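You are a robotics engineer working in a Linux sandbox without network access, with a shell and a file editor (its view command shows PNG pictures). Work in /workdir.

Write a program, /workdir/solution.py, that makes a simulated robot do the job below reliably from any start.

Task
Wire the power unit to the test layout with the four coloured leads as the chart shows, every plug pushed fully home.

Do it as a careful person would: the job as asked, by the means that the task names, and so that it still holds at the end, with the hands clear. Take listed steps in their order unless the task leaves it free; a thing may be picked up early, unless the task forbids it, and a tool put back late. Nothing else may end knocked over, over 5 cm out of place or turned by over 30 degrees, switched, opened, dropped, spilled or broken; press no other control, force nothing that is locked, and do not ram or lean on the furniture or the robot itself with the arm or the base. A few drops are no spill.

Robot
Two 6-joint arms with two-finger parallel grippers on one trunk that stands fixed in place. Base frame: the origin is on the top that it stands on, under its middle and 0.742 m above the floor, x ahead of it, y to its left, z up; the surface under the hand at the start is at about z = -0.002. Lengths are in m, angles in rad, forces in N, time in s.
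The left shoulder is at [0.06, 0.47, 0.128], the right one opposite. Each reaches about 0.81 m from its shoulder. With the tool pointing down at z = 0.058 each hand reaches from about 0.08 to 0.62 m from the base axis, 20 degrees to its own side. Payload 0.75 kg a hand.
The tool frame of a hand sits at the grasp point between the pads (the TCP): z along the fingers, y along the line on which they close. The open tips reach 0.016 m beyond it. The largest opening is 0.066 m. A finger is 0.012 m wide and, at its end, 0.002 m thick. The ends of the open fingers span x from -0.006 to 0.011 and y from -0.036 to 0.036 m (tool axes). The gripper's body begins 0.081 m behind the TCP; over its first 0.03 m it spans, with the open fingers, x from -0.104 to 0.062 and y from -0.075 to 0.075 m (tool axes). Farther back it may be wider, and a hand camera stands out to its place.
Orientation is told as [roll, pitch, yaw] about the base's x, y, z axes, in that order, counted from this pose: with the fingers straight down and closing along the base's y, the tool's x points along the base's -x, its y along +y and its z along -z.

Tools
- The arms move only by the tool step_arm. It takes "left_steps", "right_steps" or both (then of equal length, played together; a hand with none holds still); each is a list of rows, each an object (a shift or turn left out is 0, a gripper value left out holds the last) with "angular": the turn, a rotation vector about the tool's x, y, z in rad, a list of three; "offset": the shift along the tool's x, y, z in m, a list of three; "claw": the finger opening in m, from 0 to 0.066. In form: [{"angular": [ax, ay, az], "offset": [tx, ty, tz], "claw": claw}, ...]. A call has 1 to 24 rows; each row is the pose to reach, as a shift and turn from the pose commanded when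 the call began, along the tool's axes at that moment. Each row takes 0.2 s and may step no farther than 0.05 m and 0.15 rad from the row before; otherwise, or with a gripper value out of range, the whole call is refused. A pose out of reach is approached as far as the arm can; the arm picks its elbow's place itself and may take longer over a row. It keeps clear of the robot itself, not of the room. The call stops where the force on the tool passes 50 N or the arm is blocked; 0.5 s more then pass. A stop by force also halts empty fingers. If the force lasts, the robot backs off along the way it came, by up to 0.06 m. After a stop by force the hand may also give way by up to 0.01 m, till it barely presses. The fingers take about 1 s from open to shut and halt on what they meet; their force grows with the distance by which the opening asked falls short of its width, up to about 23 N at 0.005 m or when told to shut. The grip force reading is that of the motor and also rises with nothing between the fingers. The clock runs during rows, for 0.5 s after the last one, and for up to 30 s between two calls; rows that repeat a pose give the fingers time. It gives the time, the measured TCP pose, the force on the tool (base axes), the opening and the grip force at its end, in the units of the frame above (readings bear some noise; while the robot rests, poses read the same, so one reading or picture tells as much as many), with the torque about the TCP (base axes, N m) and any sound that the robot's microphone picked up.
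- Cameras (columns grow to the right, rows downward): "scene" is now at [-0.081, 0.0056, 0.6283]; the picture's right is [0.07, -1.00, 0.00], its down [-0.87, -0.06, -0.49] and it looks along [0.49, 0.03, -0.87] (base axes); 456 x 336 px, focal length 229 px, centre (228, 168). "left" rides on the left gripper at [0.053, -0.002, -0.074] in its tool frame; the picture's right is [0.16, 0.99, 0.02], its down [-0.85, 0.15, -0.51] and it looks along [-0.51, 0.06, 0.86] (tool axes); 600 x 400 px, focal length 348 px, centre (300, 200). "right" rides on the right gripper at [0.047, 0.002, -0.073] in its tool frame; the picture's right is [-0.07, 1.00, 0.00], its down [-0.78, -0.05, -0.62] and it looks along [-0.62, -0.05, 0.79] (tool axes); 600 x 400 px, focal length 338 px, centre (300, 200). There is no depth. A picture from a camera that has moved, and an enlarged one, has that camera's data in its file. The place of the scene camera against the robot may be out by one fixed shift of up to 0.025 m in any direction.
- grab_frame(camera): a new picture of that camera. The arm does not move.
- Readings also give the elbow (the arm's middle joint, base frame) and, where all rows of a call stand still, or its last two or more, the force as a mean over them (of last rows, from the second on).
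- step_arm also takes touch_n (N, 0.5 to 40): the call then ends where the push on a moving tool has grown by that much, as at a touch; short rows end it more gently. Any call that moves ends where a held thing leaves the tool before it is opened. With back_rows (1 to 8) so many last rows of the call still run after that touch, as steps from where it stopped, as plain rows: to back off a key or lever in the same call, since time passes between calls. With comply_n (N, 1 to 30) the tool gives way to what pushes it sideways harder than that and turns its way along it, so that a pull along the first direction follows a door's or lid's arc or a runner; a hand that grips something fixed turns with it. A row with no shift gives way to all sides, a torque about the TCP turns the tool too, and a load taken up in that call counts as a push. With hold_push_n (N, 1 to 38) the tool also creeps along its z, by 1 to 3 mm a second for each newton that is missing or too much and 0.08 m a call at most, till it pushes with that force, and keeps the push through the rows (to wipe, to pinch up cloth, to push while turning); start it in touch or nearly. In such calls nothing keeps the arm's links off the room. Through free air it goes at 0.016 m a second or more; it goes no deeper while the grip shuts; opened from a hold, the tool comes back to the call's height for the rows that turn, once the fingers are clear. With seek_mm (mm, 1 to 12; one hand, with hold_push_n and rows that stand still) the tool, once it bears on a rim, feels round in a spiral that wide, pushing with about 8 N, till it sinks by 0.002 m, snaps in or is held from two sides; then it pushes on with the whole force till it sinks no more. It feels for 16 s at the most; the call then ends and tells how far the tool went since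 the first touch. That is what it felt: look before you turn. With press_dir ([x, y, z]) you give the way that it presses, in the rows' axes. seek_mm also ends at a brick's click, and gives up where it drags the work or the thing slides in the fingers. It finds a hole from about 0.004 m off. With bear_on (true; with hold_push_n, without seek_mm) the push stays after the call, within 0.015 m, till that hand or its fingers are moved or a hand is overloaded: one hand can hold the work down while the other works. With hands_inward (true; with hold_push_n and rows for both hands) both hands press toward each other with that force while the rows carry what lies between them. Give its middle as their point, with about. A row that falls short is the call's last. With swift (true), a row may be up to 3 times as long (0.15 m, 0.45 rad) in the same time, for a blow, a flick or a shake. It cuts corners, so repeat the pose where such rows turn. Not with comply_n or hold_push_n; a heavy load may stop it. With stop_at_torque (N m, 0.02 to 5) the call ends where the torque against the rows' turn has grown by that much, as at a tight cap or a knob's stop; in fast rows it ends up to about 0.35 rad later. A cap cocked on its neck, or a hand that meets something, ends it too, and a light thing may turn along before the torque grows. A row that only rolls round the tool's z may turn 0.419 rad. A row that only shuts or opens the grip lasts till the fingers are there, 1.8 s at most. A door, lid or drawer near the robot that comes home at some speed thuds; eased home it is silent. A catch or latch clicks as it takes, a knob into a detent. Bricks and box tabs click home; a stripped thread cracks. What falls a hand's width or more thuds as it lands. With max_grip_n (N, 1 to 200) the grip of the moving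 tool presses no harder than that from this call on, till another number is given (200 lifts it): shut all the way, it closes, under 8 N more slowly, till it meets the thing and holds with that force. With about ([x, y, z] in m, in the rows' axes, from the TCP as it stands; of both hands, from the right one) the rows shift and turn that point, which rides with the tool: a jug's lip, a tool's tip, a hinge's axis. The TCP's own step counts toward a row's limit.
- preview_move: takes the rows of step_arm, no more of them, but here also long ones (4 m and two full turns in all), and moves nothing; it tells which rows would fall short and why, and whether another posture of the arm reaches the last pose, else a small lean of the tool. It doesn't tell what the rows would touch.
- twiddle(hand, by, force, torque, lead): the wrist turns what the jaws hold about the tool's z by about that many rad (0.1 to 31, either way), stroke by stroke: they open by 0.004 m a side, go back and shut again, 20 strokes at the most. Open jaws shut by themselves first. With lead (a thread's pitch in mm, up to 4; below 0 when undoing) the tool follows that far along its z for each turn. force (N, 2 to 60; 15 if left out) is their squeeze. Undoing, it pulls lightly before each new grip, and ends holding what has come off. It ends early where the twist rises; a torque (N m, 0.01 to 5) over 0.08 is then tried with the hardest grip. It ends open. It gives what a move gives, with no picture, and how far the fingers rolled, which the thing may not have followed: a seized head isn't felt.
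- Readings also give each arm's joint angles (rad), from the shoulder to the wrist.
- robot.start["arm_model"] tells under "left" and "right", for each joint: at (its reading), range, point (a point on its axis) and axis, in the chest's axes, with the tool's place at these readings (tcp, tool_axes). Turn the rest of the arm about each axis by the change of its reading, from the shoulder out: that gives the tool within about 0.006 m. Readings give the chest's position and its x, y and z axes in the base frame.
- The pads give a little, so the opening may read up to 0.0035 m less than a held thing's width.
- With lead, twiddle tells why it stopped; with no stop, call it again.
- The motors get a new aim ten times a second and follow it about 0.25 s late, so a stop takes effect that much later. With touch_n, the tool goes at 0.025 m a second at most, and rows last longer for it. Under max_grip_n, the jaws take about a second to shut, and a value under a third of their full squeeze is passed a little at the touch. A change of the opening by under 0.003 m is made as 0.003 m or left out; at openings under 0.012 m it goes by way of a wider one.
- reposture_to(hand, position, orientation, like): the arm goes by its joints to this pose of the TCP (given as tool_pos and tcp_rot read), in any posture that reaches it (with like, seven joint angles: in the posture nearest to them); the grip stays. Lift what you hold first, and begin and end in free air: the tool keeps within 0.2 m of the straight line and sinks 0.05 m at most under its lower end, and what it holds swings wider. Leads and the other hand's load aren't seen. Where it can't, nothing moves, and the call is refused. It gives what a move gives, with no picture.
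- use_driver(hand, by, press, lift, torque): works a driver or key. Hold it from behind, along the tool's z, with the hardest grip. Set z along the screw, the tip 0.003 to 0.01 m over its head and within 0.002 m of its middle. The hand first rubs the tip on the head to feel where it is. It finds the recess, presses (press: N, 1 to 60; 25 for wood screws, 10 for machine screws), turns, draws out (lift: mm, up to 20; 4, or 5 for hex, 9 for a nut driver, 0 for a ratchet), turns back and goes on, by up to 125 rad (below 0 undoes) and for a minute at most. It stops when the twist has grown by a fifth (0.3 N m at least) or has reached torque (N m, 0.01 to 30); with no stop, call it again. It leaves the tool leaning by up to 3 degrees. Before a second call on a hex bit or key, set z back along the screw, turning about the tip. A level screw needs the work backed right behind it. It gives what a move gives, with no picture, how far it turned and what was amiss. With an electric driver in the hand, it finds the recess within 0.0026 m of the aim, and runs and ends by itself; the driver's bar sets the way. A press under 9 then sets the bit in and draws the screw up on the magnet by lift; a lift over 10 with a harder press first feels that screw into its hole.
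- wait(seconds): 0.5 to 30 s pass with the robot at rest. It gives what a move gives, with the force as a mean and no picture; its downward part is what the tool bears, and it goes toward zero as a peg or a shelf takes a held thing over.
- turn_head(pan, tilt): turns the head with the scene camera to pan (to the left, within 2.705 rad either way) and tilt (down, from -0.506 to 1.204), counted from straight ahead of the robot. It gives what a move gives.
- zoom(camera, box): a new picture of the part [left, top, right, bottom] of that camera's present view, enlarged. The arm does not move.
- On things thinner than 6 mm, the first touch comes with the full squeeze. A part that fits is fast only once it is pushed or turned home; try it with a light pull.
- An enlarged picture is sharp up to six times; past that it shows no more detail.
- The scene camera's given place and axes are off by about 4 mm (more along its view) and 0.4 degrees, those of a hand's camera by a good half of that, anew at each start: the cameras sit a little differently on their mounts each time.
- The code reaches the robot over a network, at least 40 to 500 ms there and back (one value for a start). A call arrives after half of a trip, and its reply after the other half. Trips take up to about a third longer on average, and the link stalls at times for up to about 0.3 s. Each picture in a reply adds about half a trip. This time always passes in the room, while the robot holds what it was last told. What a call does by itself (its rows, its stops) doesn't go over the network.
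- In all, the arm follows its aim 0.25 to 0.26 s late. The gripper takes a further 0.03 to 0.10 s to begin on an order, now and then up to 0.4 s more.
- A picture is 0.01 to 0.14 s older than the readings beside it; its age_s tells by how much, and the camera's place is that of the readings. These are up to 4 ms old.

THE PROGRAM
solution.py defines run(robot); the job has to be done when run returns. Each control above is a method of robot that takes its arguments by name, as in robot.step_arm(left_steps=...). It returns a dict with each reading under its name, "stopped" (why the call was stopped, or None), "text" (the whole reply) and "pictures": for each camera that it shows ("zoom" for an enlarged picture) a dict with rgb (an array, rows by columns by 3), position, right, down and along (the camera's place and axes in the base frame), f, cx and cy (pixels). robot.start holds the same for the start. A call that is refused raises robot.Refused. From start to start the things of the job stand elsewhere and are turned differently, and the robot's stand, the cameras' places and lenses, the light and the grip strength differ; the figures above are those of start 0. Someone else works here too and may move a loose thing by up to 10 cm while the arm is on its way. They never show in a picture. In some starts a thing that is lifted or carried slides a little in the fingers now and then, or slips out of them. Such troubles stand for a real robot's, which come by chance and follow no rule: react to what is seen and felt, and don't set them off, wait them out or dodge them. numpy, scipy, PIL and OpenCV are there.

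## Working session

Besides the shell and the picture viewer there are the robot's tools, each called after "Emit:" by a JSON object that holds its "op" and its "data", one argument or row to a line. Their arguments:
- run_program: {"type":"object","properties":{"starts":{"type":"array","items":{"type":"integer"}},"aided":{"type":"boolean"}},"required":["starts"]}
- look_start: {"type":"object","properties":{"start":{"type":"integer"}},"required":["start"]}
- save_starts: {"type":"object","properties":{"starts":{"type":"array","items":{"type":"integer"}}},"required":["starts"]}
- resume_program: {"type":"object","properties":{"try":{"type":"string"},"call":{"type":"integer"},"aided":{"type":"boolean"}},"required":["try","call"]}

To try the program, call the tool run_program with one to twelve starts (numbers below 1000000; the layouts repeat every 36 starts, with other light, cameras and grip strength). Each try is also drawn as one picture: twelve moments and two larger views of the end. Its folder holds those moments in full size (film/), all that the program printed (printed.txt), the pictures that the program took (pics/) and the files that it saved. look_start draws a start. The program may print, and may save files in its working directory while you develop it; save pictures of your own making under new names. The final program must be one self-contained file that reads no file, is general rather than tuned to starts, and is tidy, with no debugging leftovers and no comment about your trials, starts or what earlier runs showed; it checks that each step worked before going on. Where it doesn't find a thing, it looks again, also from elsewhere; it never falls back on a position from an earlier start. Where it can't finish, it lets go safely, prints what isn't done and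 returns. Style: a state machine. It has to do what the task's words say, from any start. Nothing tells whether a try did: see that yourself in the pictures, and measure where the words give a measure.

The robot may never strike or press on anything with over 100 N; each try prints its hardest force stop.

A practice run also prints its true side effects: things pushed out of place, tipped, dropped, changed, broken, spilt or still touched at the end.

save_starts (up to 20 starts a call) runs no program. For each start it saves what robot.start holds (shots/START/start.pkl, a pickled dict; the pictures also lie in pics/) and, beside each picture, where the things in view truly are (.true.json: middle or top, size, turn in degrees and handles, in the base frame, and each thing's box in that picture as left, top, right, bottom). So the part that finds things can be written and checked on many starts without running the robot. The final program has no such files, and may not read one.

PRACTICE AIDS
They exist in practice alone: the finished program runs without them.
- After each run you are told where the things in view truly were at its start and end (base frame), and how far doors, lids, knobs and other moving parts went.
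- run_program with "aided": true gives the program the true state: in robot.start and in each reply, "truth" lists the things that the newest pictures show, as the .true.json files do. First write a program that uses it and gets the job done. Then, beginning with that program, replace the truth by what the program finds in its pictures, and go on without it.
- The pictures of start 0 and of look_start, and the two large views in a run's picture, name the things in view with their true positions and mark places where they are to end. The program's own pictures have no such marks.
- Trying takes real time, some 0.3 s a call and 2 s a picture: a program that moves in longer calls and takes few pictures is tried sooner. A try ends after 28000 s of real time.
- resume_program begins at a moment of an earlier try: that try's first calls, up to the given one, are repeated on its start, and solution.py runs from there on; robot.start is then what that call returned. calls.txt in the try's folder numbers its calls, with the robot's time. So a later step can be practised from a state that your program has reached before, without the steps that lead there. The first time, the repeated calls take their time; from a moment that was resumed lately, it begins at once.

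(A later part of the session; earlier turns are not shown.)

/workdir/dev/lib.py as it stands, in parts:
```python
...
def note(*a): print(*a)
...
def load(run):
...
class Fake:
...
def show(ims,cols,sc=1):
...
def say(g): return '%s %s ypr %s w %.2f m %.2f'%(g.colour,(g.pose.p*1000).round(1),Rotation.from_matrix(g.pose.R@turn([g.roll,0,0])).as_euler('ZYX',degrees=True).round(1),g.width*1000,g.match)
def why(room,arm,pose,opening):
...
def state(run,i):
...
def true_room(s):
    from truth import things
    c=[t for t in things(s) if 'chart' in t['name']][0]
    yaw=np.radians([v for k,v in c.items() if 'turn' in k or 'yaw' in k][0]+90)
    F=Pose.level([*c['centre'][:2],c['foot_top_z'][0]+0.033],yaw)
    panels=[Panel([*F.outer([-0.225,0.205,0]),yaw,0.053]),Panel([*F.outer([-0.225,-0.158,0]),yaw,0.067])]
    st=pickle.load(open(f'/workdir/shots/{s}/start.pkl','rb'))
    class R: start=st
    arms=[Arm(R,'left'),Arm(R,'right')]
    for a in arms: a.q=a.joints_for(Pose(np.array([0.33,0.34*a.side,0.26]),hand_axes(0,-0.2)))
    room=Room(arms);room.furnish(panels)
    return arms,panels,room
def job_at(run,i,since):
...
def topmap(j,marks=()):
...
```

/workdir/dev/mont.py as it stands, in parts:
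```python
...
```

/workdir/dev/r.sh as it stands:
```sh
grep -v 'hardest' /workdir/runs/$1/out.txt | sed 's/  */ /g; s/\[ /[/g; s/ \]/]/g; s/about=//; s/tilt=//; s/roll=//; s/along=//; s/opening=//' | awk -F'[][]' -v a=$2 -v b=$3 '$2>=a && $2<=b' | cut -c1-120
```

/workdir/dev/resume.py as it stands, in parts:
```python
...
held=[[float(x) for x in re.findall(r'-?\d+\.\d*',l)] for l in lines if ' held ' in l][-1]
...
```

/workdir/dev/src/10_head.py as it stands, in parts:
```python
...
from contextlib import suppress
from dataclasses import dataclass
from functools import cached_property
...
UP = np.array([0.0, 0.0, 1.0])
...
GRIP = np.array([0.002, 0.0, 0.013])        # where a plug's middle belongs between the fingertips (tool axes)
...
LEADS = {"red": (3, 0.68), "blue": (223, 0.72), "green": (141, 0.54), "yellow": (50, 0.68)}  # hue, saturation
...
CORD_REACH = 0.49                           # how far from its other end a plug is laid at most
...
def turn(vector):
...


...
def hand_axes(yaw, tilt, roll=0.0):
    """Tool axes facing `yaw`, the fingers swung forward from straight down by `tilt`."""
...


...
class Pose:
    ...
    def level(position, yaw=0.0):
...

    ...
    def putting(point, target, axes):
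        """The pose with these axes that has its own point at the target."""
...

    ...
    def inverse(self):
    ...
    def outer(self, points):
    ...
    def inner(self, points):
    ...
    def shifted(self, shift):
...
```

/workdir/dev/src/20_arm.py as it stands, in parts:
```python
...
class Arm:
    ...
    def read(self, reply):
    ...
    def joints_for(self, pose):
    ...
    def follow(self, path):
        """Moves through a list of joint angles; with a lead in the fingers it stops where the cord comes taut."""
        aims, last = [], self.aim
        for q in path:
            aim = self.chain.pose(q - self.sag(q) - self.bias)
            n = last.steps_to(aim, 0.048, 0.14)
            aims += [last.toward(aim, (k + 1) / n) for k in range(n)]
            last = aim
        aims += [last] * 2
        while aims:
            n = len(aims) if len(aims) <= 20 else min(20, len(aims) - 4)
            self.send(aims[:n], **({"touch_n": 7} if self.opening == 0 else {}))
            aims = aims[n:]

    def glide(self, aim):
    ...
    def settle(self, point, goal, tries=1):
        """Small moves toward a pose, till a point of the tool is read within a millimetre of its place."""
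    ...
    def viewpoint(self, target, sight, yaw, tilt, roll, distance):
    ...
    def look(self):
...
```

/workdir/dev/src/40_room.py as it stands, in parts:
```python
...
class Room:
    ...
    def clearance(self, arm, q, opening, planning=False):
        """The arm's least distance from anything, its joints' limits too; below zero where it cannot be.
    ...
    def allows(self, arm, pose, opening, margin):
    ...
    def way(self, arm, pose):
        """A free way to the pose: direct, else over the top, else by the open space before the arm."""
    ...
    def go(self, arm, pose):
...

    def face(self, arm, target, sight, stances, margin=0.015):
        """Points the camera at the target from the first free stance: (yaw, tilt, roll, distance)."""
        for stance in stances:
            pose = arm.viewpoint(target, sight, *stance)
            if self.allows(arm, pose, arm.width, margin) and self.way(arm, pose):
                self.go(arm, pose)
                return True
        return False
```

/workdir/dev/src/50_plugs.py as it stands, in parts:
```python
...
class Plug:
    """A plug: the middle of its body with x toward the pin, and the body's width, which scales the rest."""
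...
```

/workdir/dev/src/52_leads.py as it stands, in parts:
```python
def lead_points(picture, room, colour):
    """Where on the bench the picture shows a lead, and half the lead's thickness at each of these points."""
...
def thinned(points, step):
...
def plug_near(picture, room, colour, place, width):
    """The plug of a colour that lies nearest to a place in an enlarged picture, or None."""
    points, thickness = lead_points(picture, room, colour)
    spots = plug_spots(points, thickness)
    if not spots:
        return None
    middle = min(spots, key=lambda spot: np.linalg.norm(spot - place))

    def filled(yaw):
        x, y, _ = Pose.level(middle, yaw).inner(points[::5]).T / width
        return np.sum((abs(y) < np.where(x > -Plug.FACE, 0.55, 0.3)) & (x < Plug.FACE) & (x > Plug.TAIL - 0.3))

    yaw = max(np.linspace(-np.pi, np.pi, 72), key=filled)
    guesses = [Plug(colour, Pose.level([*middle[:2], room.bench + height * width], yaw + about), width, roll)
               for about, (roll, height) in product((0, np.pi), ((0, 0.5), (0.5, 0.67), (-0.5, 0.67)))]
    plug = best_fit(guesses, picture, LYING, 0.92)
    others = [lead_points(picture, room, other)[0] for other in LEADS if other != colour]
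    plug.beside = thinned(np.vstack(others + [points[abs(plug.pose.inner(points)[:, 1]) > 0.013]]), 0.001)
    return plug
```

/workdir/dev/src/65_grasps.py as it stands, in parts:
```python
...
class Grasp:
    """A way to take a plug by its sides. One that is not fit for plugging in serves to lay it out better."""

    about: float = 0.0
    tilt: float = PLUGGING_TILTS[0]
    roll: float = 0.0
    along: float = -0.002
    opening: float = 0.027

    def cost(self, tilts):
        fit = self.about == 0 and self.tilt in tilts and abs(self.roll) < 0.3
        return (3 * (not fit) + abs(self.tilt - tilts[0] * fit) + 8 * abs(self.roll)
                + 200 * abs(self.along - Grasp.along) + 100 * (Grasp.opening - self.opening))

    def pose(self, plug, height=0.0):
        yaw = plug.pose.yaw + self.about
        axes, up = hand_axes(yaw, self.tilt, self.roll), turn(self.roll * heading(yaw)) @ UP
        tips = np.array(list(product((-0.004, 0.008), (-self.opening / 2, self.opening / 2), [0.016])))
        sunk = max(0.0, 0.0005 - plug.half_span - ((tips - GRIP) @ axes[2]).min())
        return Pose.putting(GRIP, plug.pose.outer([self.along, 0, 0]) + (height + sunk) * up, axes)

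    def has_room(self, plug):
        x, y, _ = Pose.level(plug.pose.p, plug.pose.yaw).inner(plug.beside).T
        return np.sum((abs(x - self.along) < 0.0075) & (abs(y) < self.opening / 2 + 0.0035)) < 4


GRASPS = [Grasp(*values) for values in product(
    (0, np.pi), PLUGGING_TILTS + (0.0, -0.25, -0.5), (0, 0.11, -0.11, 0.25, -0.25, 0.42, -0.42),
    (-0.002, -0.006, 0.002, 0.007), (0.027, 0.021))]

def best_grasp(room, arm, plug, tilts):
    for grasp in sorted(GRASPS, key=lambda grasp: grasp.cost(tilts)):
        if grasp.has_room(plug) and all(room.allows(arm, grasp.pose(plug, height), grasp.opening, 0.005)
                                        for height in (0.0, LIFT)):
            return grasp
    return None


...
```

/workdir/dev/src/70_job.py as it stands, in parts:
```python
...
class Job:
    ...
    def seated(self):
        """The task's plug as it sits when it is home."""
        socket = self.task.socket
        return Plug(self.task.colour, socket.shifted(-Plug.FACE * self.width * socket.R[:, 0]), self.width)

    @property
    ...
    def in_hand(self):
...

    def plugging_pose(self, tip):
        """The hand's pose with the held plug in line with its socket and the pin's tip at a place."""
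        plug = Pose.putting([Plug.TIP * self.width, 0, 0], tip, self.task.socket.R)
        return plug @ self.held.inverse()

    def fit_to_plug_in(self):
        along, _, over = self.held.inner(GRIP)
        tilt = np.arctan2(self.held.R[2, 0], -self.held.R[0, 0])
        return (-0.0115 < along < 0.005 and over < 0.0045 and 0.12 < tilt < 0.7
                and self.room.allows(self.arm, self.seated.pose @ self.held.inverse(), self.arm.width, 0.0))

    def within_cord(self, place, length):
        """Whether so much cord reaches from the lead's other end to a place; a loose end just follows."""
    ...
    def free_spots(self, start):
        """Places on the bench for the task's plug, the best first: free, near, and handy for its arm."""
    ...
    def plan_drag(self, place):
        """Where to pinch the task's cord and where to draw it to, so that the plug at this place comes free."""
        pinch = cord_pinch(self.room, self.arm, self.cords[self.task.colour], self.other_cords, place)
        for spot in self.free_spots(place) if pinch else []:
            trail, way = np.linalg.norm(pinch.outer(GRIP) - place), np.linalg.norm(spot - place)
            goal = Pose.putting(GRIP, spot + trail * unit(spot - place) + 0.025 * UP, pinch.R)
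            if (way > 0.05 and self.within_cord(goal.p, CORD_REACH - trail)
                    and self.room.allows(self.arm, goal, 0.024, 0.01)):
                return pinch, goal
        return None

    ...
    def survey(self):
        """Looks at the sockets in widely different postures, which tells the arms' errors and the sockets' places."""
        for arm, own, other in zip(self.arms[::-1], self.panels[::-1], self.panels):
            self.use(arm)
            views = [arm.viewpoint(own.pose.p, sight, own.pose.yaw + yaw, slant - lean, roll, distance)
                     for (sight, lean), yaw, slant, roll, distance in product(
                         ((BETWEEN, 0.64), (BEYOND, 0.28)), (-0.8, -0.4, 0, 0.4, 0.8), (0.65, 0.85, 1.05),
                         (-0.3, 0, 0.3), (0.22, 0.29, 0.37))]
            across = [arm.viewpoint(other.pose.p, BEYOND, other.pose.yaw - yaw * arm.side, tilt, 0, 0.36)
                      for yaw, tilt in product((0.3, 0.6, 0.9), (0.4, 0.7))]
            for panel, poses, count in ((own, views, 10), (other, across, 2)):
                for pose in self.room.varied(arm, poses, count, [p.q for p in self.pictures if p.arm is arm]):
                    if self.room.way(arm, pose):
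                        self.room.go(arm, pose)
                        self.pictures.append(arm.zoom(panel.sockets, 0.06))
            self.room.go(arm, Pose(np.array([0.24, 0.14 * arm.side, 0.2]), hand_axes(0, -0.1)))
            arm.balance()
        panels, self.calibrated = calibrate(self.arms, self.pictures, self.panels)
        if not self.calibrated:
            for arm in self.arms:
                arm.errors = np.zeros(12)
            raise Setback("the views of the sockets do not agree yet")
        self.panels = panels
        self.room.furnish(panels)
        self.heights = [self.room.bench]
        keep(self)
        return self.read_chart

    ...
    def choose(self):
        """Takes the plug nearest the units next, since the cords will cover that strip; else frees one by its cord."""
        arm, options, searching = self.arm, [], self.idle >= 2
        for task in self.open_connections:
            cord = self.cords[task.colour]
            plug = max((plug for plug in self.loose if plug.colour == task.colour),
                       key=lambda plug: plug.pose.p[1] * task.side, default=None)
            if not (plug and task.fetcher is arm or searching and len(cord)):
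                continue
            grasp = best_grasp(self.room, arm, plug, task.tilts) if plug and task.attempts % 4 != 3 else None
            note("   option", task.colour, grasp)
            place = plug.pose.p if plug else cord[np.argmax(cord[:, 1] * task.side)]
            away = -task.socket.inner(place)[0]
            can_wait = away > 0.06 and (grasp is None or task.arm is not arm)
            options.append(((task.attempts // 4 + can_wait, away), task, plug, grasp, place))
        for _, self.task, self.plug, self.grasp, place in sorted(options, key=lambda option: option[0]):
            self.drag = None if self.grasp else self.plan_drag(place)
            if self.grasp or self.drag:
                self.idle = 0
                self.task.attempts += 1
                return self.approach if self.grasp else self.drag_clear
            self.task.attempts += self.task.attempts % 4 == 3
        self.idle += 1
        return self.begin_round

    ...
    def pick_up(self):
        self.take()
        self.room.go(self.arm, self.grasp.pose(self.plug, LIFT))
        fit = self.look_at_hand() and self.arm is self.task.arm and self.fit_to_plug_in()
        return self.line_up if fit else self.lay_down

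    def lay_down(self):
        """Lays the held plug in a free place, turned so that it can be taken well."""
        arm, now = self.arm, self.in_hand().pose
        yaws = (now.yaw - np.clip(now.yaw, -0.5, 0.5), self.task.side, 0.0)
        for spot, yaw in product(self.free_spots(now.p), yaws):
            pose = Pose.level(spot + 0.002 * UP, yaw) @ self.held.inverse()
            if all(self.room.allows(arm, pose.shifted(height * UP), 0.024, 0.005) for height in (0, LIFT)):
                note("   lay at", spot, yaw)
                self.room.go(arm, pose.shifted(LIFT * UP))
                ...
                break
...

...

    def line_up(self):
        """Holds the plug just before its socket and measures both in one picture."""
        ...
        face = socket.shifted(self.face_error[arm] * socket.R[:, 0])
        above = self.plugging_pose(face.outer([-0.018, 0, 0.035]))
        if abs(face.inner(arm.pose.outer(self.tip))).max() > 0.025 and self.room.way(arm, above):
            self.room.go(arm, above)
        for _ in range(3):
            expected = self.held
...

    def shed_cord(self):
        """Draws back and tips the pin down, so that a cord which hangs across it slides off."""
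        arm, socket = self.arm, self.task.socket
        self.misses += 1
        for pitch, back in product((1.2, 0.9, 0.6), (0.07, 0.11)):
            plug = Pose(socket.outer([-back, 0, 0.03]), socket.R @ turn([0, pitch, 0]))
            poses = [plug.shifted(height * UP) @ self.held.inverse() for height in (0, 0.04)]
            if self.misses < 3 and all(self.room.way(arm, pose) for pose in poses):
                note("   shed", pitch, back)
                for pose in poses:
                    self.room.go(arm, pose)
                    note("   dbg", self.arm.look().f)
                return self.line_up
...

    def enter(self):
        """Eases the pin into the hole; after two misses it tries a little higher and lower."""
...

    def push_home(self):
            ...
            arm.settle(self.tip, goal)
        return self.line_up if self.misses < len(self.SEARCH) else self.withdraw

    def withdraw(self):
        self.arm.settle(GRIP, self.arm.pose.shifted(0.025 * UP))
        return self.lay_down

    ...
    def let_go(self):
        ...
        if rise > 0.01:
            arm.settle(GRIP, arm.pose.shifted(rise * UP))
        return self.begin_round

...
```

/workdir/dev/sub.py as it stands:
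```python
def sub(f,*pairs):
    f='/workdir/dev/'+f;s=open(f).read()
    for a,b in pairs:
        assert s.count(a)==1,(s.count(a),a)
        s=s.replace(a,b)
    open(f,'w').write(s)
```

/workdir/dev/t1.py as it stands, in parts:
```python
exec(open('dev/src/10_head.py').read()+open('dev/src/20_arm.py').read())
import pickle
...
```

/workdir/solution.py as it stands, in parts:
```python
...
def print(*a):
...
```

```bash
cd /workdir/dev && sh r.sh 021_start60 0 100; cat pp.py; ls ../runs/021_start60/pics/*.png; python3 - <<'E'
from lib import *
show([np.array(Image.open(f).convert('RGB'))[::-1,::-1].copy() for f in sorted(glob.glob('/workdir/runs/021_start60/pics/*.png')) if 'scene' not in f][:9],3,0.7)
E
```

```text
[3] == line_up
[5] settle [0.6 1.8 -0.1] [0. -0. -1.] 0.6
[6] held red [1.1 -0.1 1.3] ypr [-0.4 24.9 0.6] w 12.65 m 0.70 0.0112
[6] == shed_cord
[6] shed 0.9 0.11
[8] dbg 312.0
[10] dbg 312.0
[10] == line_up
[13] settle [-0.4 -0.6 0.6] [-0. -1. 1.] 0.2
[14] held red [1.1 -0.1 1.1] ypr [0. 25.5 0.6] w 12.65 m 0.66 0.0112
[14] == shed_cord
[14] shed 0.9 0.11
[16] dbg 312.0
[18] dbg 312.0
[18] == line_up
[21] settle [1.4 -1.1 0.8] [0. -0. 0.] 0.2
[22] held red [1. -0.1 1.5] ypr [0.2 25.5 0.8] w 12.65 m 0.72 0.0112
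[22] == shed_cord
[22] == withdraw
[23] settle [3.9 -0. 0.5] [-1. -1. -2.] 0.5
[23] == lay_down
[23] lay at [0.335 0.41 0.0074] 0.0
[26] settle [1.8 0.1 -0.6] [0. -1. 1.] 0.2
[26] == let_go
[29] settle [17.2 16.5 0.7] [-0. -0. -1.] 6.1
[29] cpu 4.561904947
import sys
from lib import *
run=sys.argv[1];cols=int(sys.argv[2]);sc=float(sys.argv[3]);want=[int(x) for x in sys.argv[4:]]
L=load(run);ims=[]
for i in want:
    for c,p in L[i][2]['pictures'].items():
        ims.append(label(np.ascontiguousarray(p['rgb'][::-1,::-1]),i))
show(ims,cols,sc)
../runs/021_start60/pics/514_zoom.png
../runs/021_start60/pics/520_zoom.png
../runs/021_start60/pics/522_left.png
../runs/021_start60/pics/524_left.png
../runs/021_start60/pics/528_zoom.png
../runs/021_start60/pics/530_left.png
../runs/021_start60/pics/532_left.png
../runs/021_start60/pics/537_zoom.png
```

View /workdir/tmp/m.png

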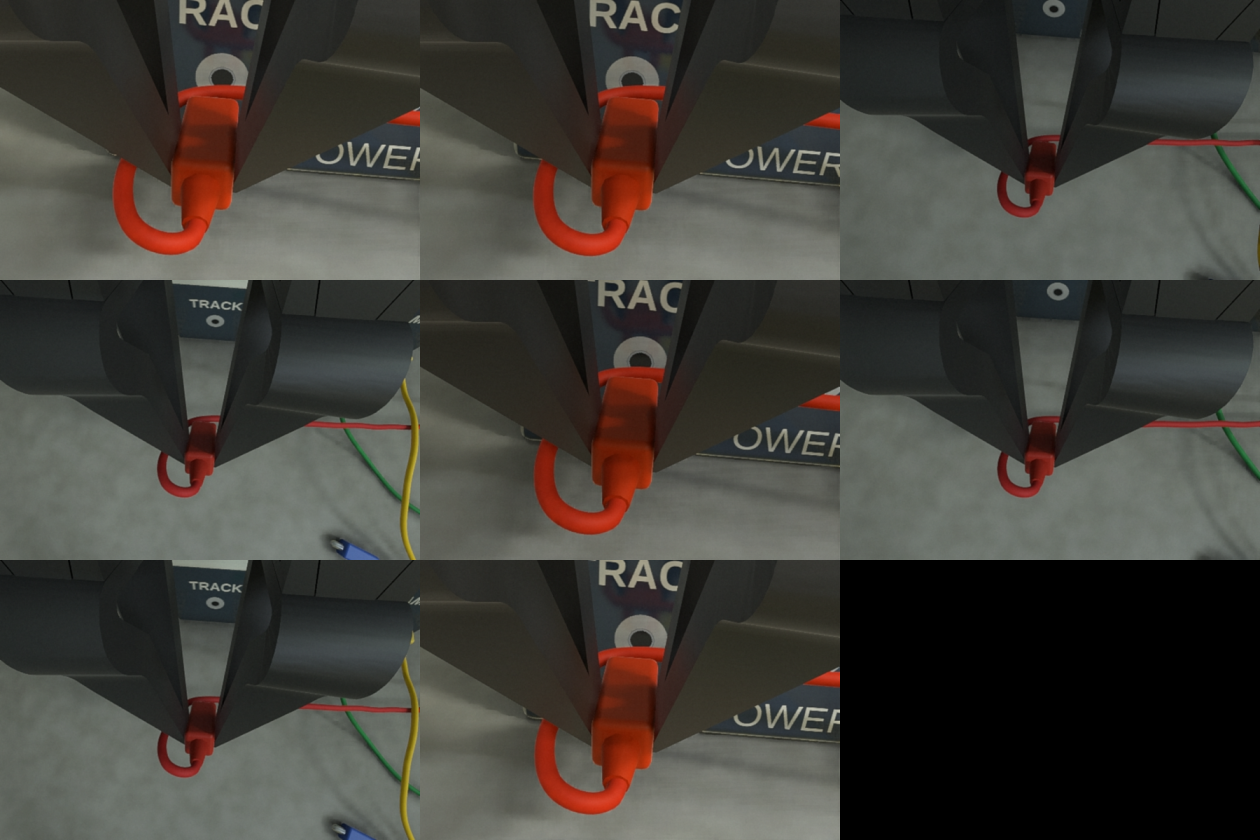

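```bash
cd /workdir/dev && python3 - <<'E'
from sub import sub
import re
s=open('src/70_job.py').read()
a=s.index('    def shed_cord(self):');b=s.index('    def enter(self):')
s=s[:a]+'''    def shed_cord(self):
        """Points the pin down and along a cord that lies across it, so that this slides off."""
        socket = self.task.socket
        self.misses += 1
        poses = [self.holding_pose(socket.outer([-back, 0, 0.045]), socket.yaw - swing * self.task.side, pitch)
                 for swing, pitch, back in product((1.9, 1.5), (0.7, 0.35), (0.08, 0.12))]
        if self.misses > 2 or not self.room.reach(self.arm, poses):
            return self.withdraw
        note("   shed", say(self.in_hand()), self.arm.look().f)
        return self.carry

'''+s[b:]
open('src/70_job.py','w').write(s)
sub('src/70_job.py',
('''        above = self.plugging_pose(face.outer([-0.018, 0, 0.035]))
        if abs(face.inner(arm.pose.outer(self.tip))).max() > 0.025 and self.room.way(arm, above):
            self.room.go(arm, above)
''',''),
('''    def line_up(self):''','''    def carry(self):
        """Brings the plug over to its socket pin up, so that the cord passes under the pin as the plug turns."""
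        now, socket = self.in_hand().pose, self.task.socket
        for place, yaw in ((now.p, now.yaw), (socket.outer([-0.04, 0, 0.035]), socket.yaw)):
            self.room.reach(self.arm, [self.holding_pose(place, yaw, pitch) for pitch in (-0.4, -0.2, 0)], 0.003)
            note("   carry", say(self.in_hand()))
        return self.line_up

    def line_up(self):'''),
('return self.line_up if fit else self.lay_down','return self.carry if fit else self.lay_down'),
('''    def plugging_pose(self, tip):''','''    def holding_pose(self, place, yaw, pitch=0.0):
        """The hand's pose with the held plug's middle at a place, its pin turned to `yaw` and down by `pitch`."""
        return Pose(place, turn([0, 0, yaw]) @ turn([0, pitch, 0])) @ self.held.inverse()

    def plugging_pose(self, tip):'''),
('''        plug = Pose.putting([Plug.TIP * self.width, 0, 0], tip, self.task.socket.R)
        return plug @ self.held.inverse()
''','''        socket = self.task.socket
        return self.holding_pose(tip - Plug.TIP * self.width * socket.R[:, 0], socket.yaw)
'''),
('Pose.level(spot + 0.002 * UP, yaw) @ self.held.inverse()','self.holding_pose(spot + 0.002 * UP, yaw)'))
sub('src/40_room.py',('''    def face(self, arm, target, sight, stances, margin=0.015):
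        """Points the camera at the target from the first free stance: (yaw, tilt, roll, distance)."""
        for stance in stances:
            pose = arm.viewpoint(target, sight, *stance)
            if self.allows(arm, pose, arm.width, margin) and self.way(arm, pose):
                self.go(arm, pose)
                return True
        return False
''','''    def reach(self, arm, poses, margin=0.015):
        """Goes to the first of the poses that is free; tells whether there was one."""
        for pose in poses:
            if self.allows(arm, pose, arm.width, margin) and self.way(arm, pose):
                self.go(arm, pose)
                return True
        return False

    def face(self, arm, target, sight, stances, margin=0.015):
        """Points the camera at the target from the first free stance: (yaw, tilt, roll, distance)."""
        return self.reach(arm, (arm.viewpoint(target, sight, *stance) for stance in stances), margin)
'''))
sub('src/70_job.py',('''                    if self.room.way(arm, pose):
                        self.room.go(arm, pose)
''','''                    if self.room.reach(arm, [pose]):
'''))
E
grep ' both ' ../runs/020_start60/out.txt | sed -n 7,8p;  grep ' both ' ../runs/020_start37/out.txt | sed -n 6,8p; python3 resume.py 020_start60 463 line_up red left
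```

```text
[401]    both yellow [317.9 393.2   7.8] ypr [44.5  2.1  0. ] w 12.86 m 1.00 bench 0.001
[447]    both red [270.8 283.3   7. ] ypr [146.3   0.2   0.5] w 12.75 m 1.00 bench 0.0011
[340]    both red [270.2 233.6  -8.2] ypr [113.3   1.2   1.9] w 12.72 m 0.72 bench -0.0107
[375]    both red [243.6 263.1  -5.8] ypr [92.2  1.3  0.7] w 12.63 m 1.00 bench -0.0107
[449]    both green [101.8 292.2  -4.1] ypr [107.4  -1.1  -2.3] w 12.20 m 0.96 bench -0.0109
```

Emit:
{"op": "resume_program", "data": {
  "try": "020_start60",
  "call": 463
}}

```text
start 60: the program ran to its end; ended at 782 s after 31 calls; force stops 0; side effects: none; picture: runs/022_start60/film.png
truly, at the start (base frame, m): red lead middle [0.305, 0.01, 0.003]; red plug middle [0.344, 0.295, 0.006], turned -126.0 degrees; red plug middle [0.284, -0.27, 0.006], turned 64.0 degrees; blue lead middle [0.102, 0.128, 0.002]; blue plug middle [0.22, 0.36, 0.006], turned 13.0 degrees; blue plug middle [0.052, -0.139, 0.006], turned 104.0 degrees; green lead middle [0.283, 0.167, 0.002]; green plug middle [0.371, 0.414, 0.006], turned 101.0 degrees; green plug middle [0.243, -0.095, 0.006], turned 23.0 degrees; yellow lead middle [0.19, 0.142, 0.002]; yellow plug middle [0.309, 0.396, 0.006], turned 16.0 degrees; yellow plug middle [0.174, -0.147, 0.006], turned 130.0 degrees; brown model paint pot middle [0.574, -0.394, 0.022], turned -122.0 degrees; test layout chart middle [0.603, 0.102, 0.127], turned -96.0 degrees; yellow model paint pot middle [0.581, -0.347, 0.022], turned -90.0 degrees
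truly, at the end (base frame, m): red lead middle [0.341, 0.199, 0.023]; red plug middle [0.395, 0.413, 0.032], turned 90.0 degrees; red plug middle [0.347, -0.058, 0.032], turned 69.0 degrees; blue lead middle [0.23, 0.071, 0.014]; blue plug middle [0.212, 0.3, 0.006], turned 152.0 degrees; blue plug middle [0.36, 0.071, 0.033], turned 136.0 degrees; green lead middle [0.266, 0.11, 0.009]; green plug middle [0.384, 0.309, 0.032], turned -178.0 degrees; green plug middle [0.34, -0.123, 0.033], turned 99.0 degrees; yellow lead middle [0.238, 0.154, 0.014]; yellow plug middle [0.379, 0.258, 0.032], turned 96.0 degrees; yellow plug middle [0.353, 0.006, 0.032], turned -25.0 degrees; brown model paint pot middle [0.574, -0.394, 0.022], turned -122.0 degrees; yellow model paint pot middle [0.581, -0.347, 0.022], turned -90.0 degrees; grey model paint pot middle [0.575, -0.243, 0.022], turned 43.0 degrees; blue model paint pot middle [0.627, -0.305, 0.022], turned -30.0 degrees
```

```bash
cd /workdir/dev && sh r.sh 022_start60 0 100 | grep -v settle; python3 - <<'E'
from lib import *
show([np.array(Image.open(f).convert('RGB'))[::-1,::-1].copy() for f in sorted(glob.glob('/workdir/runs/022_start60/pics/*.png')) if 'scene' not in f][2:8],3,0.6)
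L=load('020_start60')
for i in range(453,460):
    if L[i][0]=='step_arm':print(i,len(L[i][1]['left_steps']),L[i][2]['left_joint angles'],L[i][2]['left_tcp_rot'])
E
```

```text
[3] == line_up
[6] held red [1.1 -0.1 1.4] ypr [0. 24.9 1.1] w 12.65 m 0.80 0.0112
[6] == shed_cord
[8] shed red [334.9 417.8 76.9] ypr [-114.7 40.1 -0.2] w 12.65 m 0.00 312.0
[8] == carry
[9] carry red [338.4 418.4 80.4] ypr [-115.3 -22.3 0.7] w 12.65 m 0.00
[11] carry red [374.3 413.7 64.8] ypr [-6.4 0.9 0.2] w 12.65 m 0.00
[11] == line_up
[14] held red [1.4 -0.1 0.8] ypr [-0.2 23.7 0.7] w 12.65 m 0.83 0.0112
[14] hole 0.96 [-0. 0. -0.6]
[14] == enter
[20] == push_home
[21] push (4, 0.001) [1.6 -0.5 0.3] [-4. 0. -0.] 
[22] push (6, 0.001) [3.7 -0.4 0.4] [-6. 0. 1.] 
[23] push (8, 0.001) [5.1 -0.2 0.3] [-7. 1. -2.] 
[24] push (10, 0.001) [6.1 -0.4 0.4] [-6. -0. -4.] snap
[25] push (10, 0.001) [7.6 -0.3 0.2] [-10. 0. 1.] snap
[27] held red [1.1 -0.1 1.3] ypr [-0.1 23.6 0.3] w 12.65 m 0.73 0.0112
[27] PUSHED 1 True [-1.8 -0.2 0.6] 0.0
[27] == release
[31] seat red [-0.4 0.7 -0.] 0.96
[31] cpu 2.52167786
453 2 [0.742, 0.265, 0.0, 2.028, -0.044, 1.279, -2.974] [-0.112, -0.421, 2.571]
454 6 [0.756, 0.159, 0.0, 1.955, -0.033, 1.484, -2.971] [-0.115, -0.443, 2.574]
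456 20 [0.37, -0.138, 0.0, 2.243, -0.056, 0.976, -0.867] [0.077, -0.003, -1.267]
457 11 [0.202, -0.209, 0.0, 2.344, -0.065, 0.716, 0.087] [0.03, -0.295, -0.161]
458 5 [0.202, -0.119, 0.0, 2.393, -0.072, 0.56, 0.117] [0.019, -0.311, -0.141]
459 3 [0.195, -0.101, 0.0, 2.396, -0.066, 0.55, 0.105] [0.019, -0.299, -0.143]
```

View /workdir/tmp/m.png

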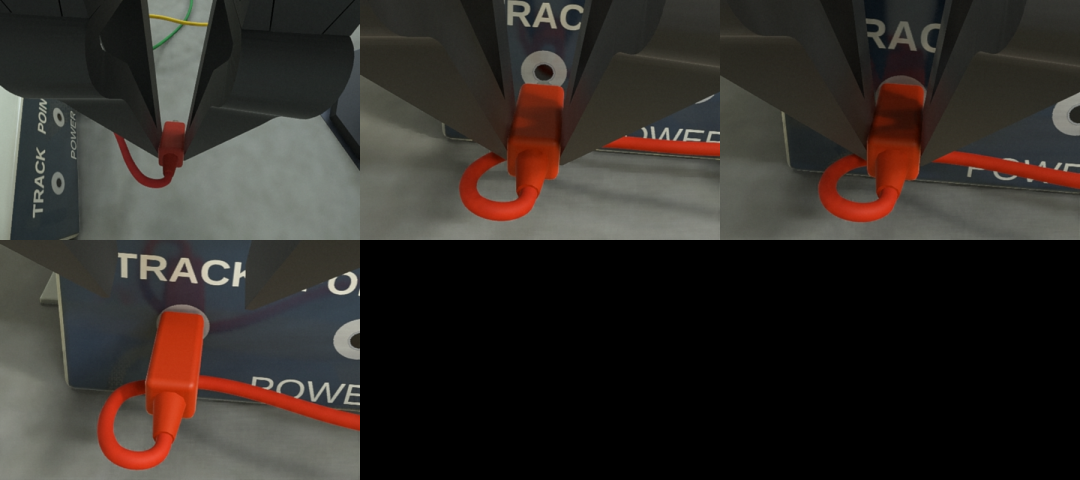

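```bash
cd /workdir/dev && for a in "020_start63 446 460" "020_start63 482 495" "020_start63 515 533" "020_start60 233 250" "020_start54 514 531"; do echo "-- $a"; sh r.sh $a | grep -v -e ' push ' -e option -e begin_round | sed "s/ ('.*//"; done;  python3 pp.py 020_start63 3 0.7 449 451 486 530
```

```text
-- 020_start63 446 460
[446] spot blue [0.018 0.342 0.001] blue [18.1 342.8 1.9] ypr [83.1 0.1 -0.7] w 12.33 m 1.00
[448] == choose left
[448] == approach left
[451] seen blue [17.8 343.5 1.8] ypr [83.1 0.2 -0.2] w 12.35 m 1.00
[453] seen blue [18. 343.6 1.6] ypr [83.1 -0.5 1.] w 12.34 m 1.00
[453] both blue [17.9 343.6 1.5] ypr [83. -0.5 0.3] w 12.35 m 1.00 bench -0.004
[453] == pick_up left
[454] settle [-0.7 0.1 -0.6] [0. -0. 1.] 0.8
[455] settle [0.1 -0.4 -0.3] [0. -0. 1.] 0.3
[456] settle [-0.1 -0.4 -0.1] [-0. -0. 1.] 0.4
[457] shut 0.0118 [0.8 -1.2 2.33]
[458] !! stopped in row 3 (left hand): the force on the tool changed by as much as was asked; the commanded pose now lie
[458] pick_up: the left arm stopped in row 3 (left hand): the force on the tool changed by as much as was asked; the com
[458] == let_go left
-- 020_start63 482 495
[482] spot yellow [0.285 0.008 0.001] None
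[482] == choose left
[482] == approach left
[485] seen blue [20.8 337.6 1.8] ypr [74.3 0.3 -0.2] w 12.32 m 1.00
[487] seen blue [20.5 337.8 1.6] ypr [74.2 0.1 0.5] w 12.34 m 1.00
[487] both blue [20.6 337.8 1.5] ypr [74.4 -0.1 0.3] w 12.38 m 1.00 bench -0.0041
[487] == pick_up left
[488] settle [0.7 0.6 -0.8] [-1. -1. -0.] 0.3
[489] settle [0.4 1. -0.3] [-1. -1. -1.] 0.5
[490] settle [-0.7 -0.3 -0.8] [1. -1. 1.] 0.3
[491] settle [-0.7 -0. -0.7] [1. -1. 8.] 0.3
[492] shut 0.0112 [3.47 -1.69 7.63]
[493] !! stopped in row 3 (left hand): the force on the tool changed by as much as was asked; the commanded pose now lie
[493] pick_up: the left arm stopped in row 3 (left hand): the force on the tool changed by as much as was asked; the com
[493] == let_go left
-- 020_start63 515 533
[517] spot yellow [0.287 0.005 0.001] None
[517] == choose left
[517] == approach left
[520] seen blue [23.5 337.2 1.6] ypr [69.9 0.2 -0.3] w 12.34 m 1.00
[522] seen blue [23.2 337.5 1.6] ypr [69.8 -0.2 0.3] w 12.36 m 1.00
[522] both blue [23.4 337.4 1.4] ypr [69.8 -1.1 1.3] w 12.33 m 0.94 bench -0.0044
[522] == pick_up left
[523] settle [0.6 0.3 -0.3] [-1. -1. -0.] 0.2
[524] settle [-0. -0.3 -0.7] [0. -0. 1.] 0.4
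[525] settle [-0.5 0. -1.] [0. -0. 4.] 0.2
[526] settle [-0.5 0.1 -0.9] [1. -1. 11.] 0.2
[527] shut 0.0115 [3.44 -1.34 9.98]
[529] held blue [5. 0.2 -2.5] ypr [-1.2 21.9 -2.5] w 12.37 m 0.94 0.0114
[529] == line_up left
[531] line_up: no free way for the left arm
[531] == let_go left
-- 020_start60 233 250
[235] == choose right
[235] == drag_clear right
[235] drag [0.2864 0.0992 0.0168] [0.2965 -0.3793 0.0446]
[239] settle [1.2 0.8 2.8] [-0. -1. 1.] 0.2
[240] settle [1.5 1.1 0.4] [-1. -2. 0.] 0.3
[241] settle [0.5 -1.4 -1.7] [-0. -0. 1.] 0.6
[242] settle [-0.6 -0.6 -1.7] [-0. -0. 3.] 0.9
[243] settle [-0.6 -0.6 -3.6] [0. -0. 7.] 0.9
[245] shut 0.0026 [-1.14 -4.3 5.02]
[247] !! stopped in row 6 (right hand): the force on the tool changed by as much as was asked; the commanded pose now li
[247] drag_clear: the right arm stopped in row 6 (right hand): the force on the tool changed by as much as was asked; th
[247] == let_go right
-- 020_start54 514 531
[516] spot red [0.103 0.354 0.] red [101.4 353. 1.7] ypr [172.2 -0.5 1.3] w 12.93 m 1.00
[518] == choose left
[518] == drag_clear left
[518] drag [0.2915 0.0062 0.0123] [0.2754 0.1298 0.0398]
[522] settle [0.3 -0.8 0.2] [0. -1. 1.] 0.5
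[523] settle [1.6 -0.4 -0.6] [-0. -0. 1.] 0.3
[524] settle [0.8 -1.2 0.8] [-0. -0. 1.] 0.3
[525] settle [0.4 -1.1 -1.2] [-2. 2. 6.] 0.4
[527] shut 0.0014 [-2.35 2.96 5.65]
[529] !! stopped in row 2 (left hand): the force on the tool changed by as much as was asked; the commanded pose now lie
[529] drag_clear: the left arm stopped in row 2 (left hand): the force on the tool changed by as much as was asked; the 
[529] == let_go left
```

```bash
cd /workdir/dev && cat > t.py <<'E'
from lib import *
for run,idx in (('020_start63',(456,457,458,459,492,493,494,528,530,531,532)),('020_start60',(246,247,248)),('020_start54',(528,529,530))):
    L=load(run)
    for i in idx:
        n,k,o=L[i]
        if n!='step_arm': continue
        h='left' if 'left_steps' in k else 'right';r=k[h+'_steps']
        print(i,len(r),np.array(o[h+'_tool_pos']),np.array(o[h+'_tcp_rot']),np.array(o[h+'_joint angles']),np.array(o[h+'_force']),o[h+'_grip_width'])
    print([l for l in L[idx[1]+(run=='020_start63')][2]['text'].split('\n') if 'stop' in l or 'hard' in l])
j,L,P=job_at('020_start60',235,222);a=topmap(j,[(0.2864,0.0992),(0.2965,-0.3793)])
j,L,P=job_at('020_start54',518,500);b=topmap(j,[(0.2915,0.0062),(0.2754,0.1298)])
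show([a,b],1,0.7)
E
python3 t.py; sh r.sh 020_start60 222 235 | grep -e spot -e option;  sh r.sh 020_start54 500 518 | grep -e spot -e option
```

```text
456 3 [0.0188 0.3224 0.01  ] [-0.11   0.471 -1.822] [ 1.745  0.016  0.     2.484  0.084  1.121 -0.106] [-0.3  0.   0.6] 0.027
457 2 [0.0188 0.3232 0.0092] [-0.11   0.47  -1.822] [ 1.745  0.016  0.     2.487  0.084  1.117 -0.106] [-0.2 -0.3  3.9] 0.0118
458 6 [0.022  0.3227 0.0395] [-0.108  0.457 -1.821] [ 1.731 -0.094  0.     2.461  0.072  1.241 -0.105] [-0.1  0.1  0.6] 0.0114
459 3 [0.0221 0.3226 0.0398] [-0.108  0.459 -1.82 ] [ 1.731 -0.093  0.     2.461  0.073  1.243 -0.105] [ 0.7  0.9 -2.4] 0.0114
492 2 [0.0223 0.3197 0.013 ] [ 0.094 -0.349  1.197] [ 1.772 -0.082  0.     2.538  0.04   1.045  2.958] [ 2.5 -0.6  4.6] 0.0112
493 6 [0.0245 0.3224 0.042 ] [ 0.103 -0.362  1.196] [ 1.759 -0.176  0.     2.503  0.038  1.187  2.951] [-0.1 -0.2  0.1] 0.0112
494 3 [0.0248 0.3224 0.042 ] [ 0.103 -0.362  1.196] [ 1.759 -0.176  0.     2.503  0.038  1.187  2.951] [-0.1  0.7 -0.7] 0.0112
528 6 [0.0288 0.3205 0.075 ] [ 0.098 -0.36   1.115] [ 1.77  -0.262  0.     2.445  0.005  1.332  2.899] [-0.2 -0.2 -1.5] 0.0114
530 20 [0.2445 0.1778 0.1203] [-0.009 -0.079 -0.049] [ 1.044 -0.012  0.     1.957 -0.066  1.148  1.018] [ 0.5 -2.8  0.1] 0.0112
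531 11 [0.2752 0.3624 0.0809] [ 0.01  -0.417 -0.005] [ 0.681 -0.464  0.     2.595 -0.403  0.726  0.942] [ 1.9 -1.2  1.1] 0.0112
532 3 [0.275  0.3625 0.0807] [ 0.009 -0.415 -0.002] [ 0.681 -0.464  0.     2.595 -0.401  0.728  0.944] [ 0.   0.8 -0.9] 0.0112
["stopped in row 3 (left hand): the force on the tool changed by as much as was asked; the commanded pose now lies on the row's line, as far along as the tool got"]
246 5 [0.2784 0.1021 0.0324] [ 0.239  0.    -0.976] [ 1.253  0.93   0.     0.75  -0.15   1.272  2.258] [ 0.6  1.4 -1. ] 0.0023
247 19 [ 0.2911 -0.0212  0.0398] [ 0.236  0.018 -0.956] [ 1.136  0.485  0.     1.539 -0.129  0.908  2.162] [ 0.2 -0.5  1.3] 0.0023
248 4 [ 0.2916 -0.0193  0.0426] [ 0.237  0.019 -0.958] [ 1.136  0.485  0.     1.527 -0.127  0.916  2.162] [ 0.  -0.2 -1.8] 0.0023
["stopped in row 6 (right hand): the force on the tool changed by as much as was asked; the commanded pose now lies on the row's line, as far along as the tool got"]
528 5 [0.2946 0.0096 0.0314] [-0.026 -0.261  1.075] [ 1.183  0.78   0.     1.044 -0.218  1.468  2.292] [ 1.3  0.1 -1.2] 0.0014
529 10 [0.2983 0.0285 0.032 ] [-0.042 -0.256  1.08 ] [ 1.164  0.703  0.     1.182 -0.229  1.389  2.295] [ 0.   2.3 -0.9] 0.0014
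530 4 [0.2988 0.0262 0.0346] [-0.047 -0.253  1.08 ] [ 1.166  0.705  0.     1.173 -0.23   1.391  2.295] [ 1.  -0.6 -1.2] 0.0014
['stops so far: 1, the hardest at 50 N', "stopped in row 2 (left hand): the force on the tool changed by as much as was asked; the commanded pose now lies on the row's line, as far along as the tool got"]
[227] spot green [0.246 -0.096 0.005] green [245.3 -97.4 6.3] ypr [-130.2 -0.4 -1.9] w 12.53 m 1.00
[235] option green None
[505] spot red [0.109 0.353 0.] red [101.4 352.2 2.2] ypr [172.6 0.2 1.6] w 13.02 m 0.51
[506] spot blue [0.313 0.037 0.] blue [312.9 38.4 1.6] ypr [51.3 0. 0.9] w 12.92 m 1.00
[509] spot red [0.107 0.353 0.] red [101.7 353.1 1.8] ypr [172.7 0.6 0.8] w 12.88 m 0.63
[510] spot blue [0.261 -0.046 0.] blue [263.8 -47. 4.2] ypr [-178.8 -1. 26.6] w 13.00 m 0.22
[513] spot red [0.113 0.349 0.] red [103.8 350.5 1.9] ypr [179.3 1. 18.4] w 11.99 m 0.47
[516] spot red [0.103 0.354 0.] red [101.4 353. 1.7] ypr [172.2 -0.5 1.3] w 12.93 m 1.00
[518] option red None
[518] option blue None
```

View /workdir/tmp/m.png

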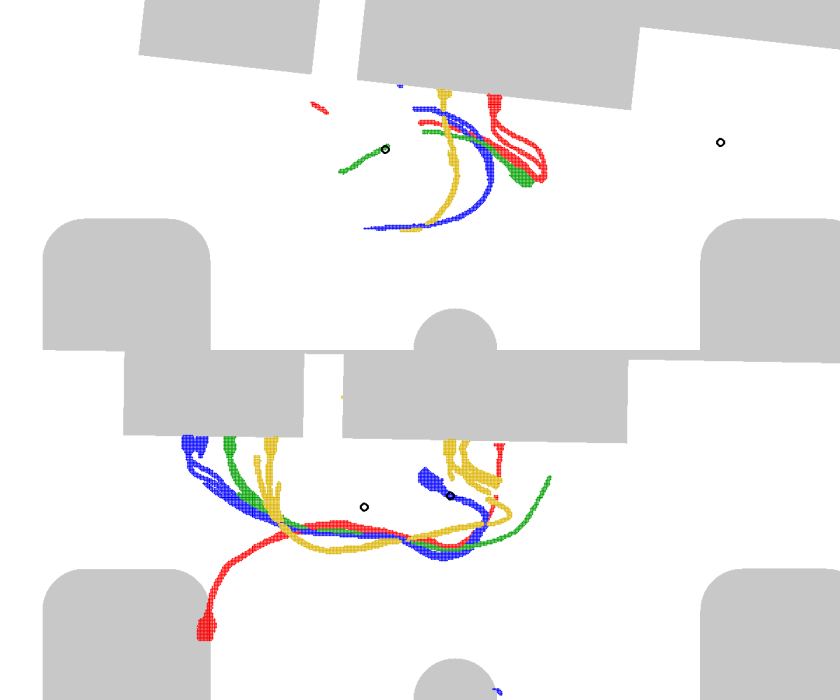

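```bash
cd /workdir/dev && cat > t.py <<'E'
from lib import *
L,arms,P,panels,room=state('020_start63',531)
so=panels[0].socket(1);a=arms['left']
for tilt in (0.2,0.27,0.38,0.5):
  for pl in ([-0.016,0,0],[-0.04,0,0.02],[-0.042,0,0.002]):
    print(tilt,pl,*why(room,a,Pose.putting(GRIP, so.outer(pl), hand_axes(so.yaw, tilt)),0.012))
for s in range(36):
    if not os.path.exists(f'/workdir/shots/{s}/start.pkl'): continue
    arms,panels,room=true_room(s);a=arms[0];o=[]
    for k in range(4):
        so=panels[0].socket(k)
        o.append([round(1000*min(room.clearance(a,a.joints_for(Pose.putting(GRIP, so.outer(pl), hand_axes(so.yaw, tilt))),0.012) for pl in ([-0.043,0,0],))) for tilt in (0.16,0.27,0.38,0.5)])
    if np.min(np.array(o)[:,:3])<8: print(s,panels[0].pose.p.round(3),o)
E
python3 t.py
```

```text
0.2 [-0.016, 0, 0] [ 0.4742 -0.2008  2.4892 -0.184   0.6531  0.5846] [('furn0', 10, 0.0038), ('furn1', 24, 0.0055), ('stand1', 25, 0.0309)]
0.2 [-0.04, 0, 0.02] [ 0.5314 -0.3288  2.5193 -0.1814  0.7565  0.629 ] [('stand1', 25, 0.0245), ('furn0', 11, 0.0299), ('furn1', 24, 0.0352)]
0.2 [-0.042, 0, 0.002] [ 0.5367 -0.2838  2.5574 -0.1967  0.6751  0.6542] [('stand1', 25, 0.0122), ('furn1', 24, 0.0232), ('furn0', 15, 0.0285)]
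0.27 [-0.016, 0, 0] [ 0.5074 -0.2332  2.5352 -0.2686  0.5892  0.6861] [('furn0', 10, 0.0062), ('furn1', 24, 0.013), ('stand1', 25, 0.0237)]
0.27 [-0.04, 0, 0.02] [ 0.572  -0.3653  2.5623 -0.259   0.7028  0.7257] [('stand1', 25, 0.0172), ('furn0', 6, 0.0317), ('furn1', 24, 0.0436)]
0.27 [-0.042, 0, 0.002] [ 0.578  -0.3175  2.6007 -0.2857  0.6202  0.7651] [('stand1', 25, 0.0051), ('furn0', 15, 0.0321), ('furn1', 24, 0.0326)]
0.38 [-0.016, 0, 0] [ 0.5668 -0.2754  2.6066 -0.456   0.5     0.9053] [('furn0', 6, 0.0094), ('stand1', 25, 0.0131), ('furn1', 24, 0.0257)]
0.38 [-0.04, 0, 0.02] [ 0.6452 -0.4147  2.6293 -0.4185  0.6306  0.9215] [('stand1', 25, 0.006), ('furn0', 6, 0.0334), ('furn1', 24, 0.0568)]
0.38 [-0.042, 0, 0.002] [ 0.6525 -0.3611  2.6677 -0.4734  0.5485  0.9943] [('stand1', 25, -0.0055), ('furn0', 6, 0.0354), ('bench', 1, 0.039)]
0.5 [-0.016, 0, 0] [ 0.6423 -0.305   2.6821 -0.7594  0.4355  1.253 ] [('stand1', 25, 0.0028), ('furn0', 3, 0.0096), ('bench', 1, 0.0365)]
0.5 [-0.04, 0, 0.02] [ 0.7393 -0.4532  2.7007 -0.6515  0.5811  1.2043] [('stand1', 25, -0.0056), ('furn0', 3, 0.0336), ('bench', 1, 0.0565)]
0.5 [-0.042, 0, 0.002] [ 0.7484 -0.3906  2.7384 -0.7507  0.5065  1.3292] [('stand1', 25, -0.016), ('furn0', 3, 0.0356), ('bench', 1, 0.0385)]
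1 [0.315 0.285 0.023] [[15, 6, -3, -11], [17, 32, 36, 32], [17, 32, 36, 37], [17, 32, 36, 36]]
27 [0.33  0.387 0.03 ] [[17, 6, -6, -18], [17, 7, -5, -17], [17, 22, 12, 3], [17, 32, 36, 37]]
```

```bash
cd /workdir/dev && python3 - <<'E'
from sub import sub
sub('src/65_grasps.py',('[-0.04, 0, 0.02]','[-0.042, 0, 0]'),
('''    opening: float = 0.027
''','''    opening: float = 0.027
    crowded: bool = False       # whether cords may lie in the fingers' way
'''),
('''        return np.sum((abs(x - self.along) < 0.0075) & (abs(y) < self.opening / 2 + 0.0035)) < 4''',
'''        return self.crowded or np.sum((abs(x - self.along) < 0.008) & (abs(y) < self.opening / 2 + 0.004)) < 4'''),
('''def best_grasp(room, arm, plug, tilts):
    for grasp in sorted(GRASPS, key=lambda grasp: grasp.cost(tilts)):
''','''def best_grasp(room, arm, plug, tilts, last_resort):
    """The best grasp that the arm and the fingers have room for; as a last resort, one in spite of cords."""
    grasps = sorted(GRASPS, key=lambda grasp: grasp.cost(tilts))
    for grasp in grasps + [replace(grasp, crowded=True) for grasp in grasps if last_resort]:
'''))
sub('src/10_head.py',('import dataclass','import dataclass, replace'))
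sub('src/20_arm.py',('"touch_n": 7','"touch_n": 10'))
sub('src/52_leads.py',('''    others = [lead_points(picture, room, other)[0] for other in LEADS if other != colour]
    plug.beside = thinned(np.vstack(others + [points[abs(plug.pose.inner(points)[:, 1]) > 0.013]]), 0.001)
''','''    beside = [points[abs(plug.pose.inner(points)[:, 1]) > 0.013]]
    for other in set(LEADS) - {colour}:
        points, thickness = lead_points(picture, room, other)
        beside.append(points[thickness > 0.0005])
    plug.beside = thinned(np.vstack(beside), 0.001)
'''))
sub('src/70_job.py',
('''            grasp = best_grasp(self.room, arm, plug, task.tilts) if plug and task.attempts % 4 != 3 else None
''','''            graspable = plug and task.attempts % 4 != 3
            grasp = best_grasp(self.room, arm, plug, task.tilts, task.attempts + self.idle > 4) if graspable else None
'''),
('''        return (-0.0115 < along < 0.005 and over < 0.0045 and 0.12 < tilt < 0.7
                and self.room.allows(self.arm, self.seated.pose @ self.held.inverse(), self.arm.width, 0.0))
''','''        poses = [self.plugging_pose(self.task.socket.outer([depth, 0, 0])) for depth in (-0.014, 0.009)]
        return (-0.0115 < along < 0.005 and over < 0.0045 and 0.12 < tilt < 0.7
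                and all(self.room.allows(self.arm, pose, self.arm.width, -0.001) for pose in poses))
'''),
('''        for spot in self.free_spots(place) if pinch else []:''','''        for longest, spot in product((0.2, 0.6), self.free_spots(place) if pinch else []):'''),
('''            if (way > 0.05 and self.within_cord(goal.p, CORD_REACH - trail)
                    and self.room.allows(self.arm, goal, 0.024, 0.01)):''','''            if (way > 0.05 and np.linalg.norm(goal.p - pinch.p) < longest
                    and self.within_cord(goal.p, CORD_REACH - trail) and self.room.allows(self.arm, goal, 0.024, 0.01)):'''),
('''        return self.line_up if self.misses < len(self.SEARCH) else self.withdraw''','''        return self.line_up if self.misses < len(self.SEARCH) and self.fit_to_plug_in() else self.withdraw'''),
('''        self.arm.settle(GRIP, self.arm.pose.shifted(0.025 * UP))
''','''        self.arm.glide(self.arm.aim.shifted(0.025 * UP))
'''),
('''            arm.settle(GRIP, arm.pose.shifted(rise * UP))
''','''            arm.glide(arm.aim.shifted(rise * UP))
'''),
('''        note("   shed", say(self.in_hand()), self.arm.look().f)
''',''),('''            note("   carry", say(self.in_hand()))
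''',''))
E
sh build.sh
```

```text
(no output)
```

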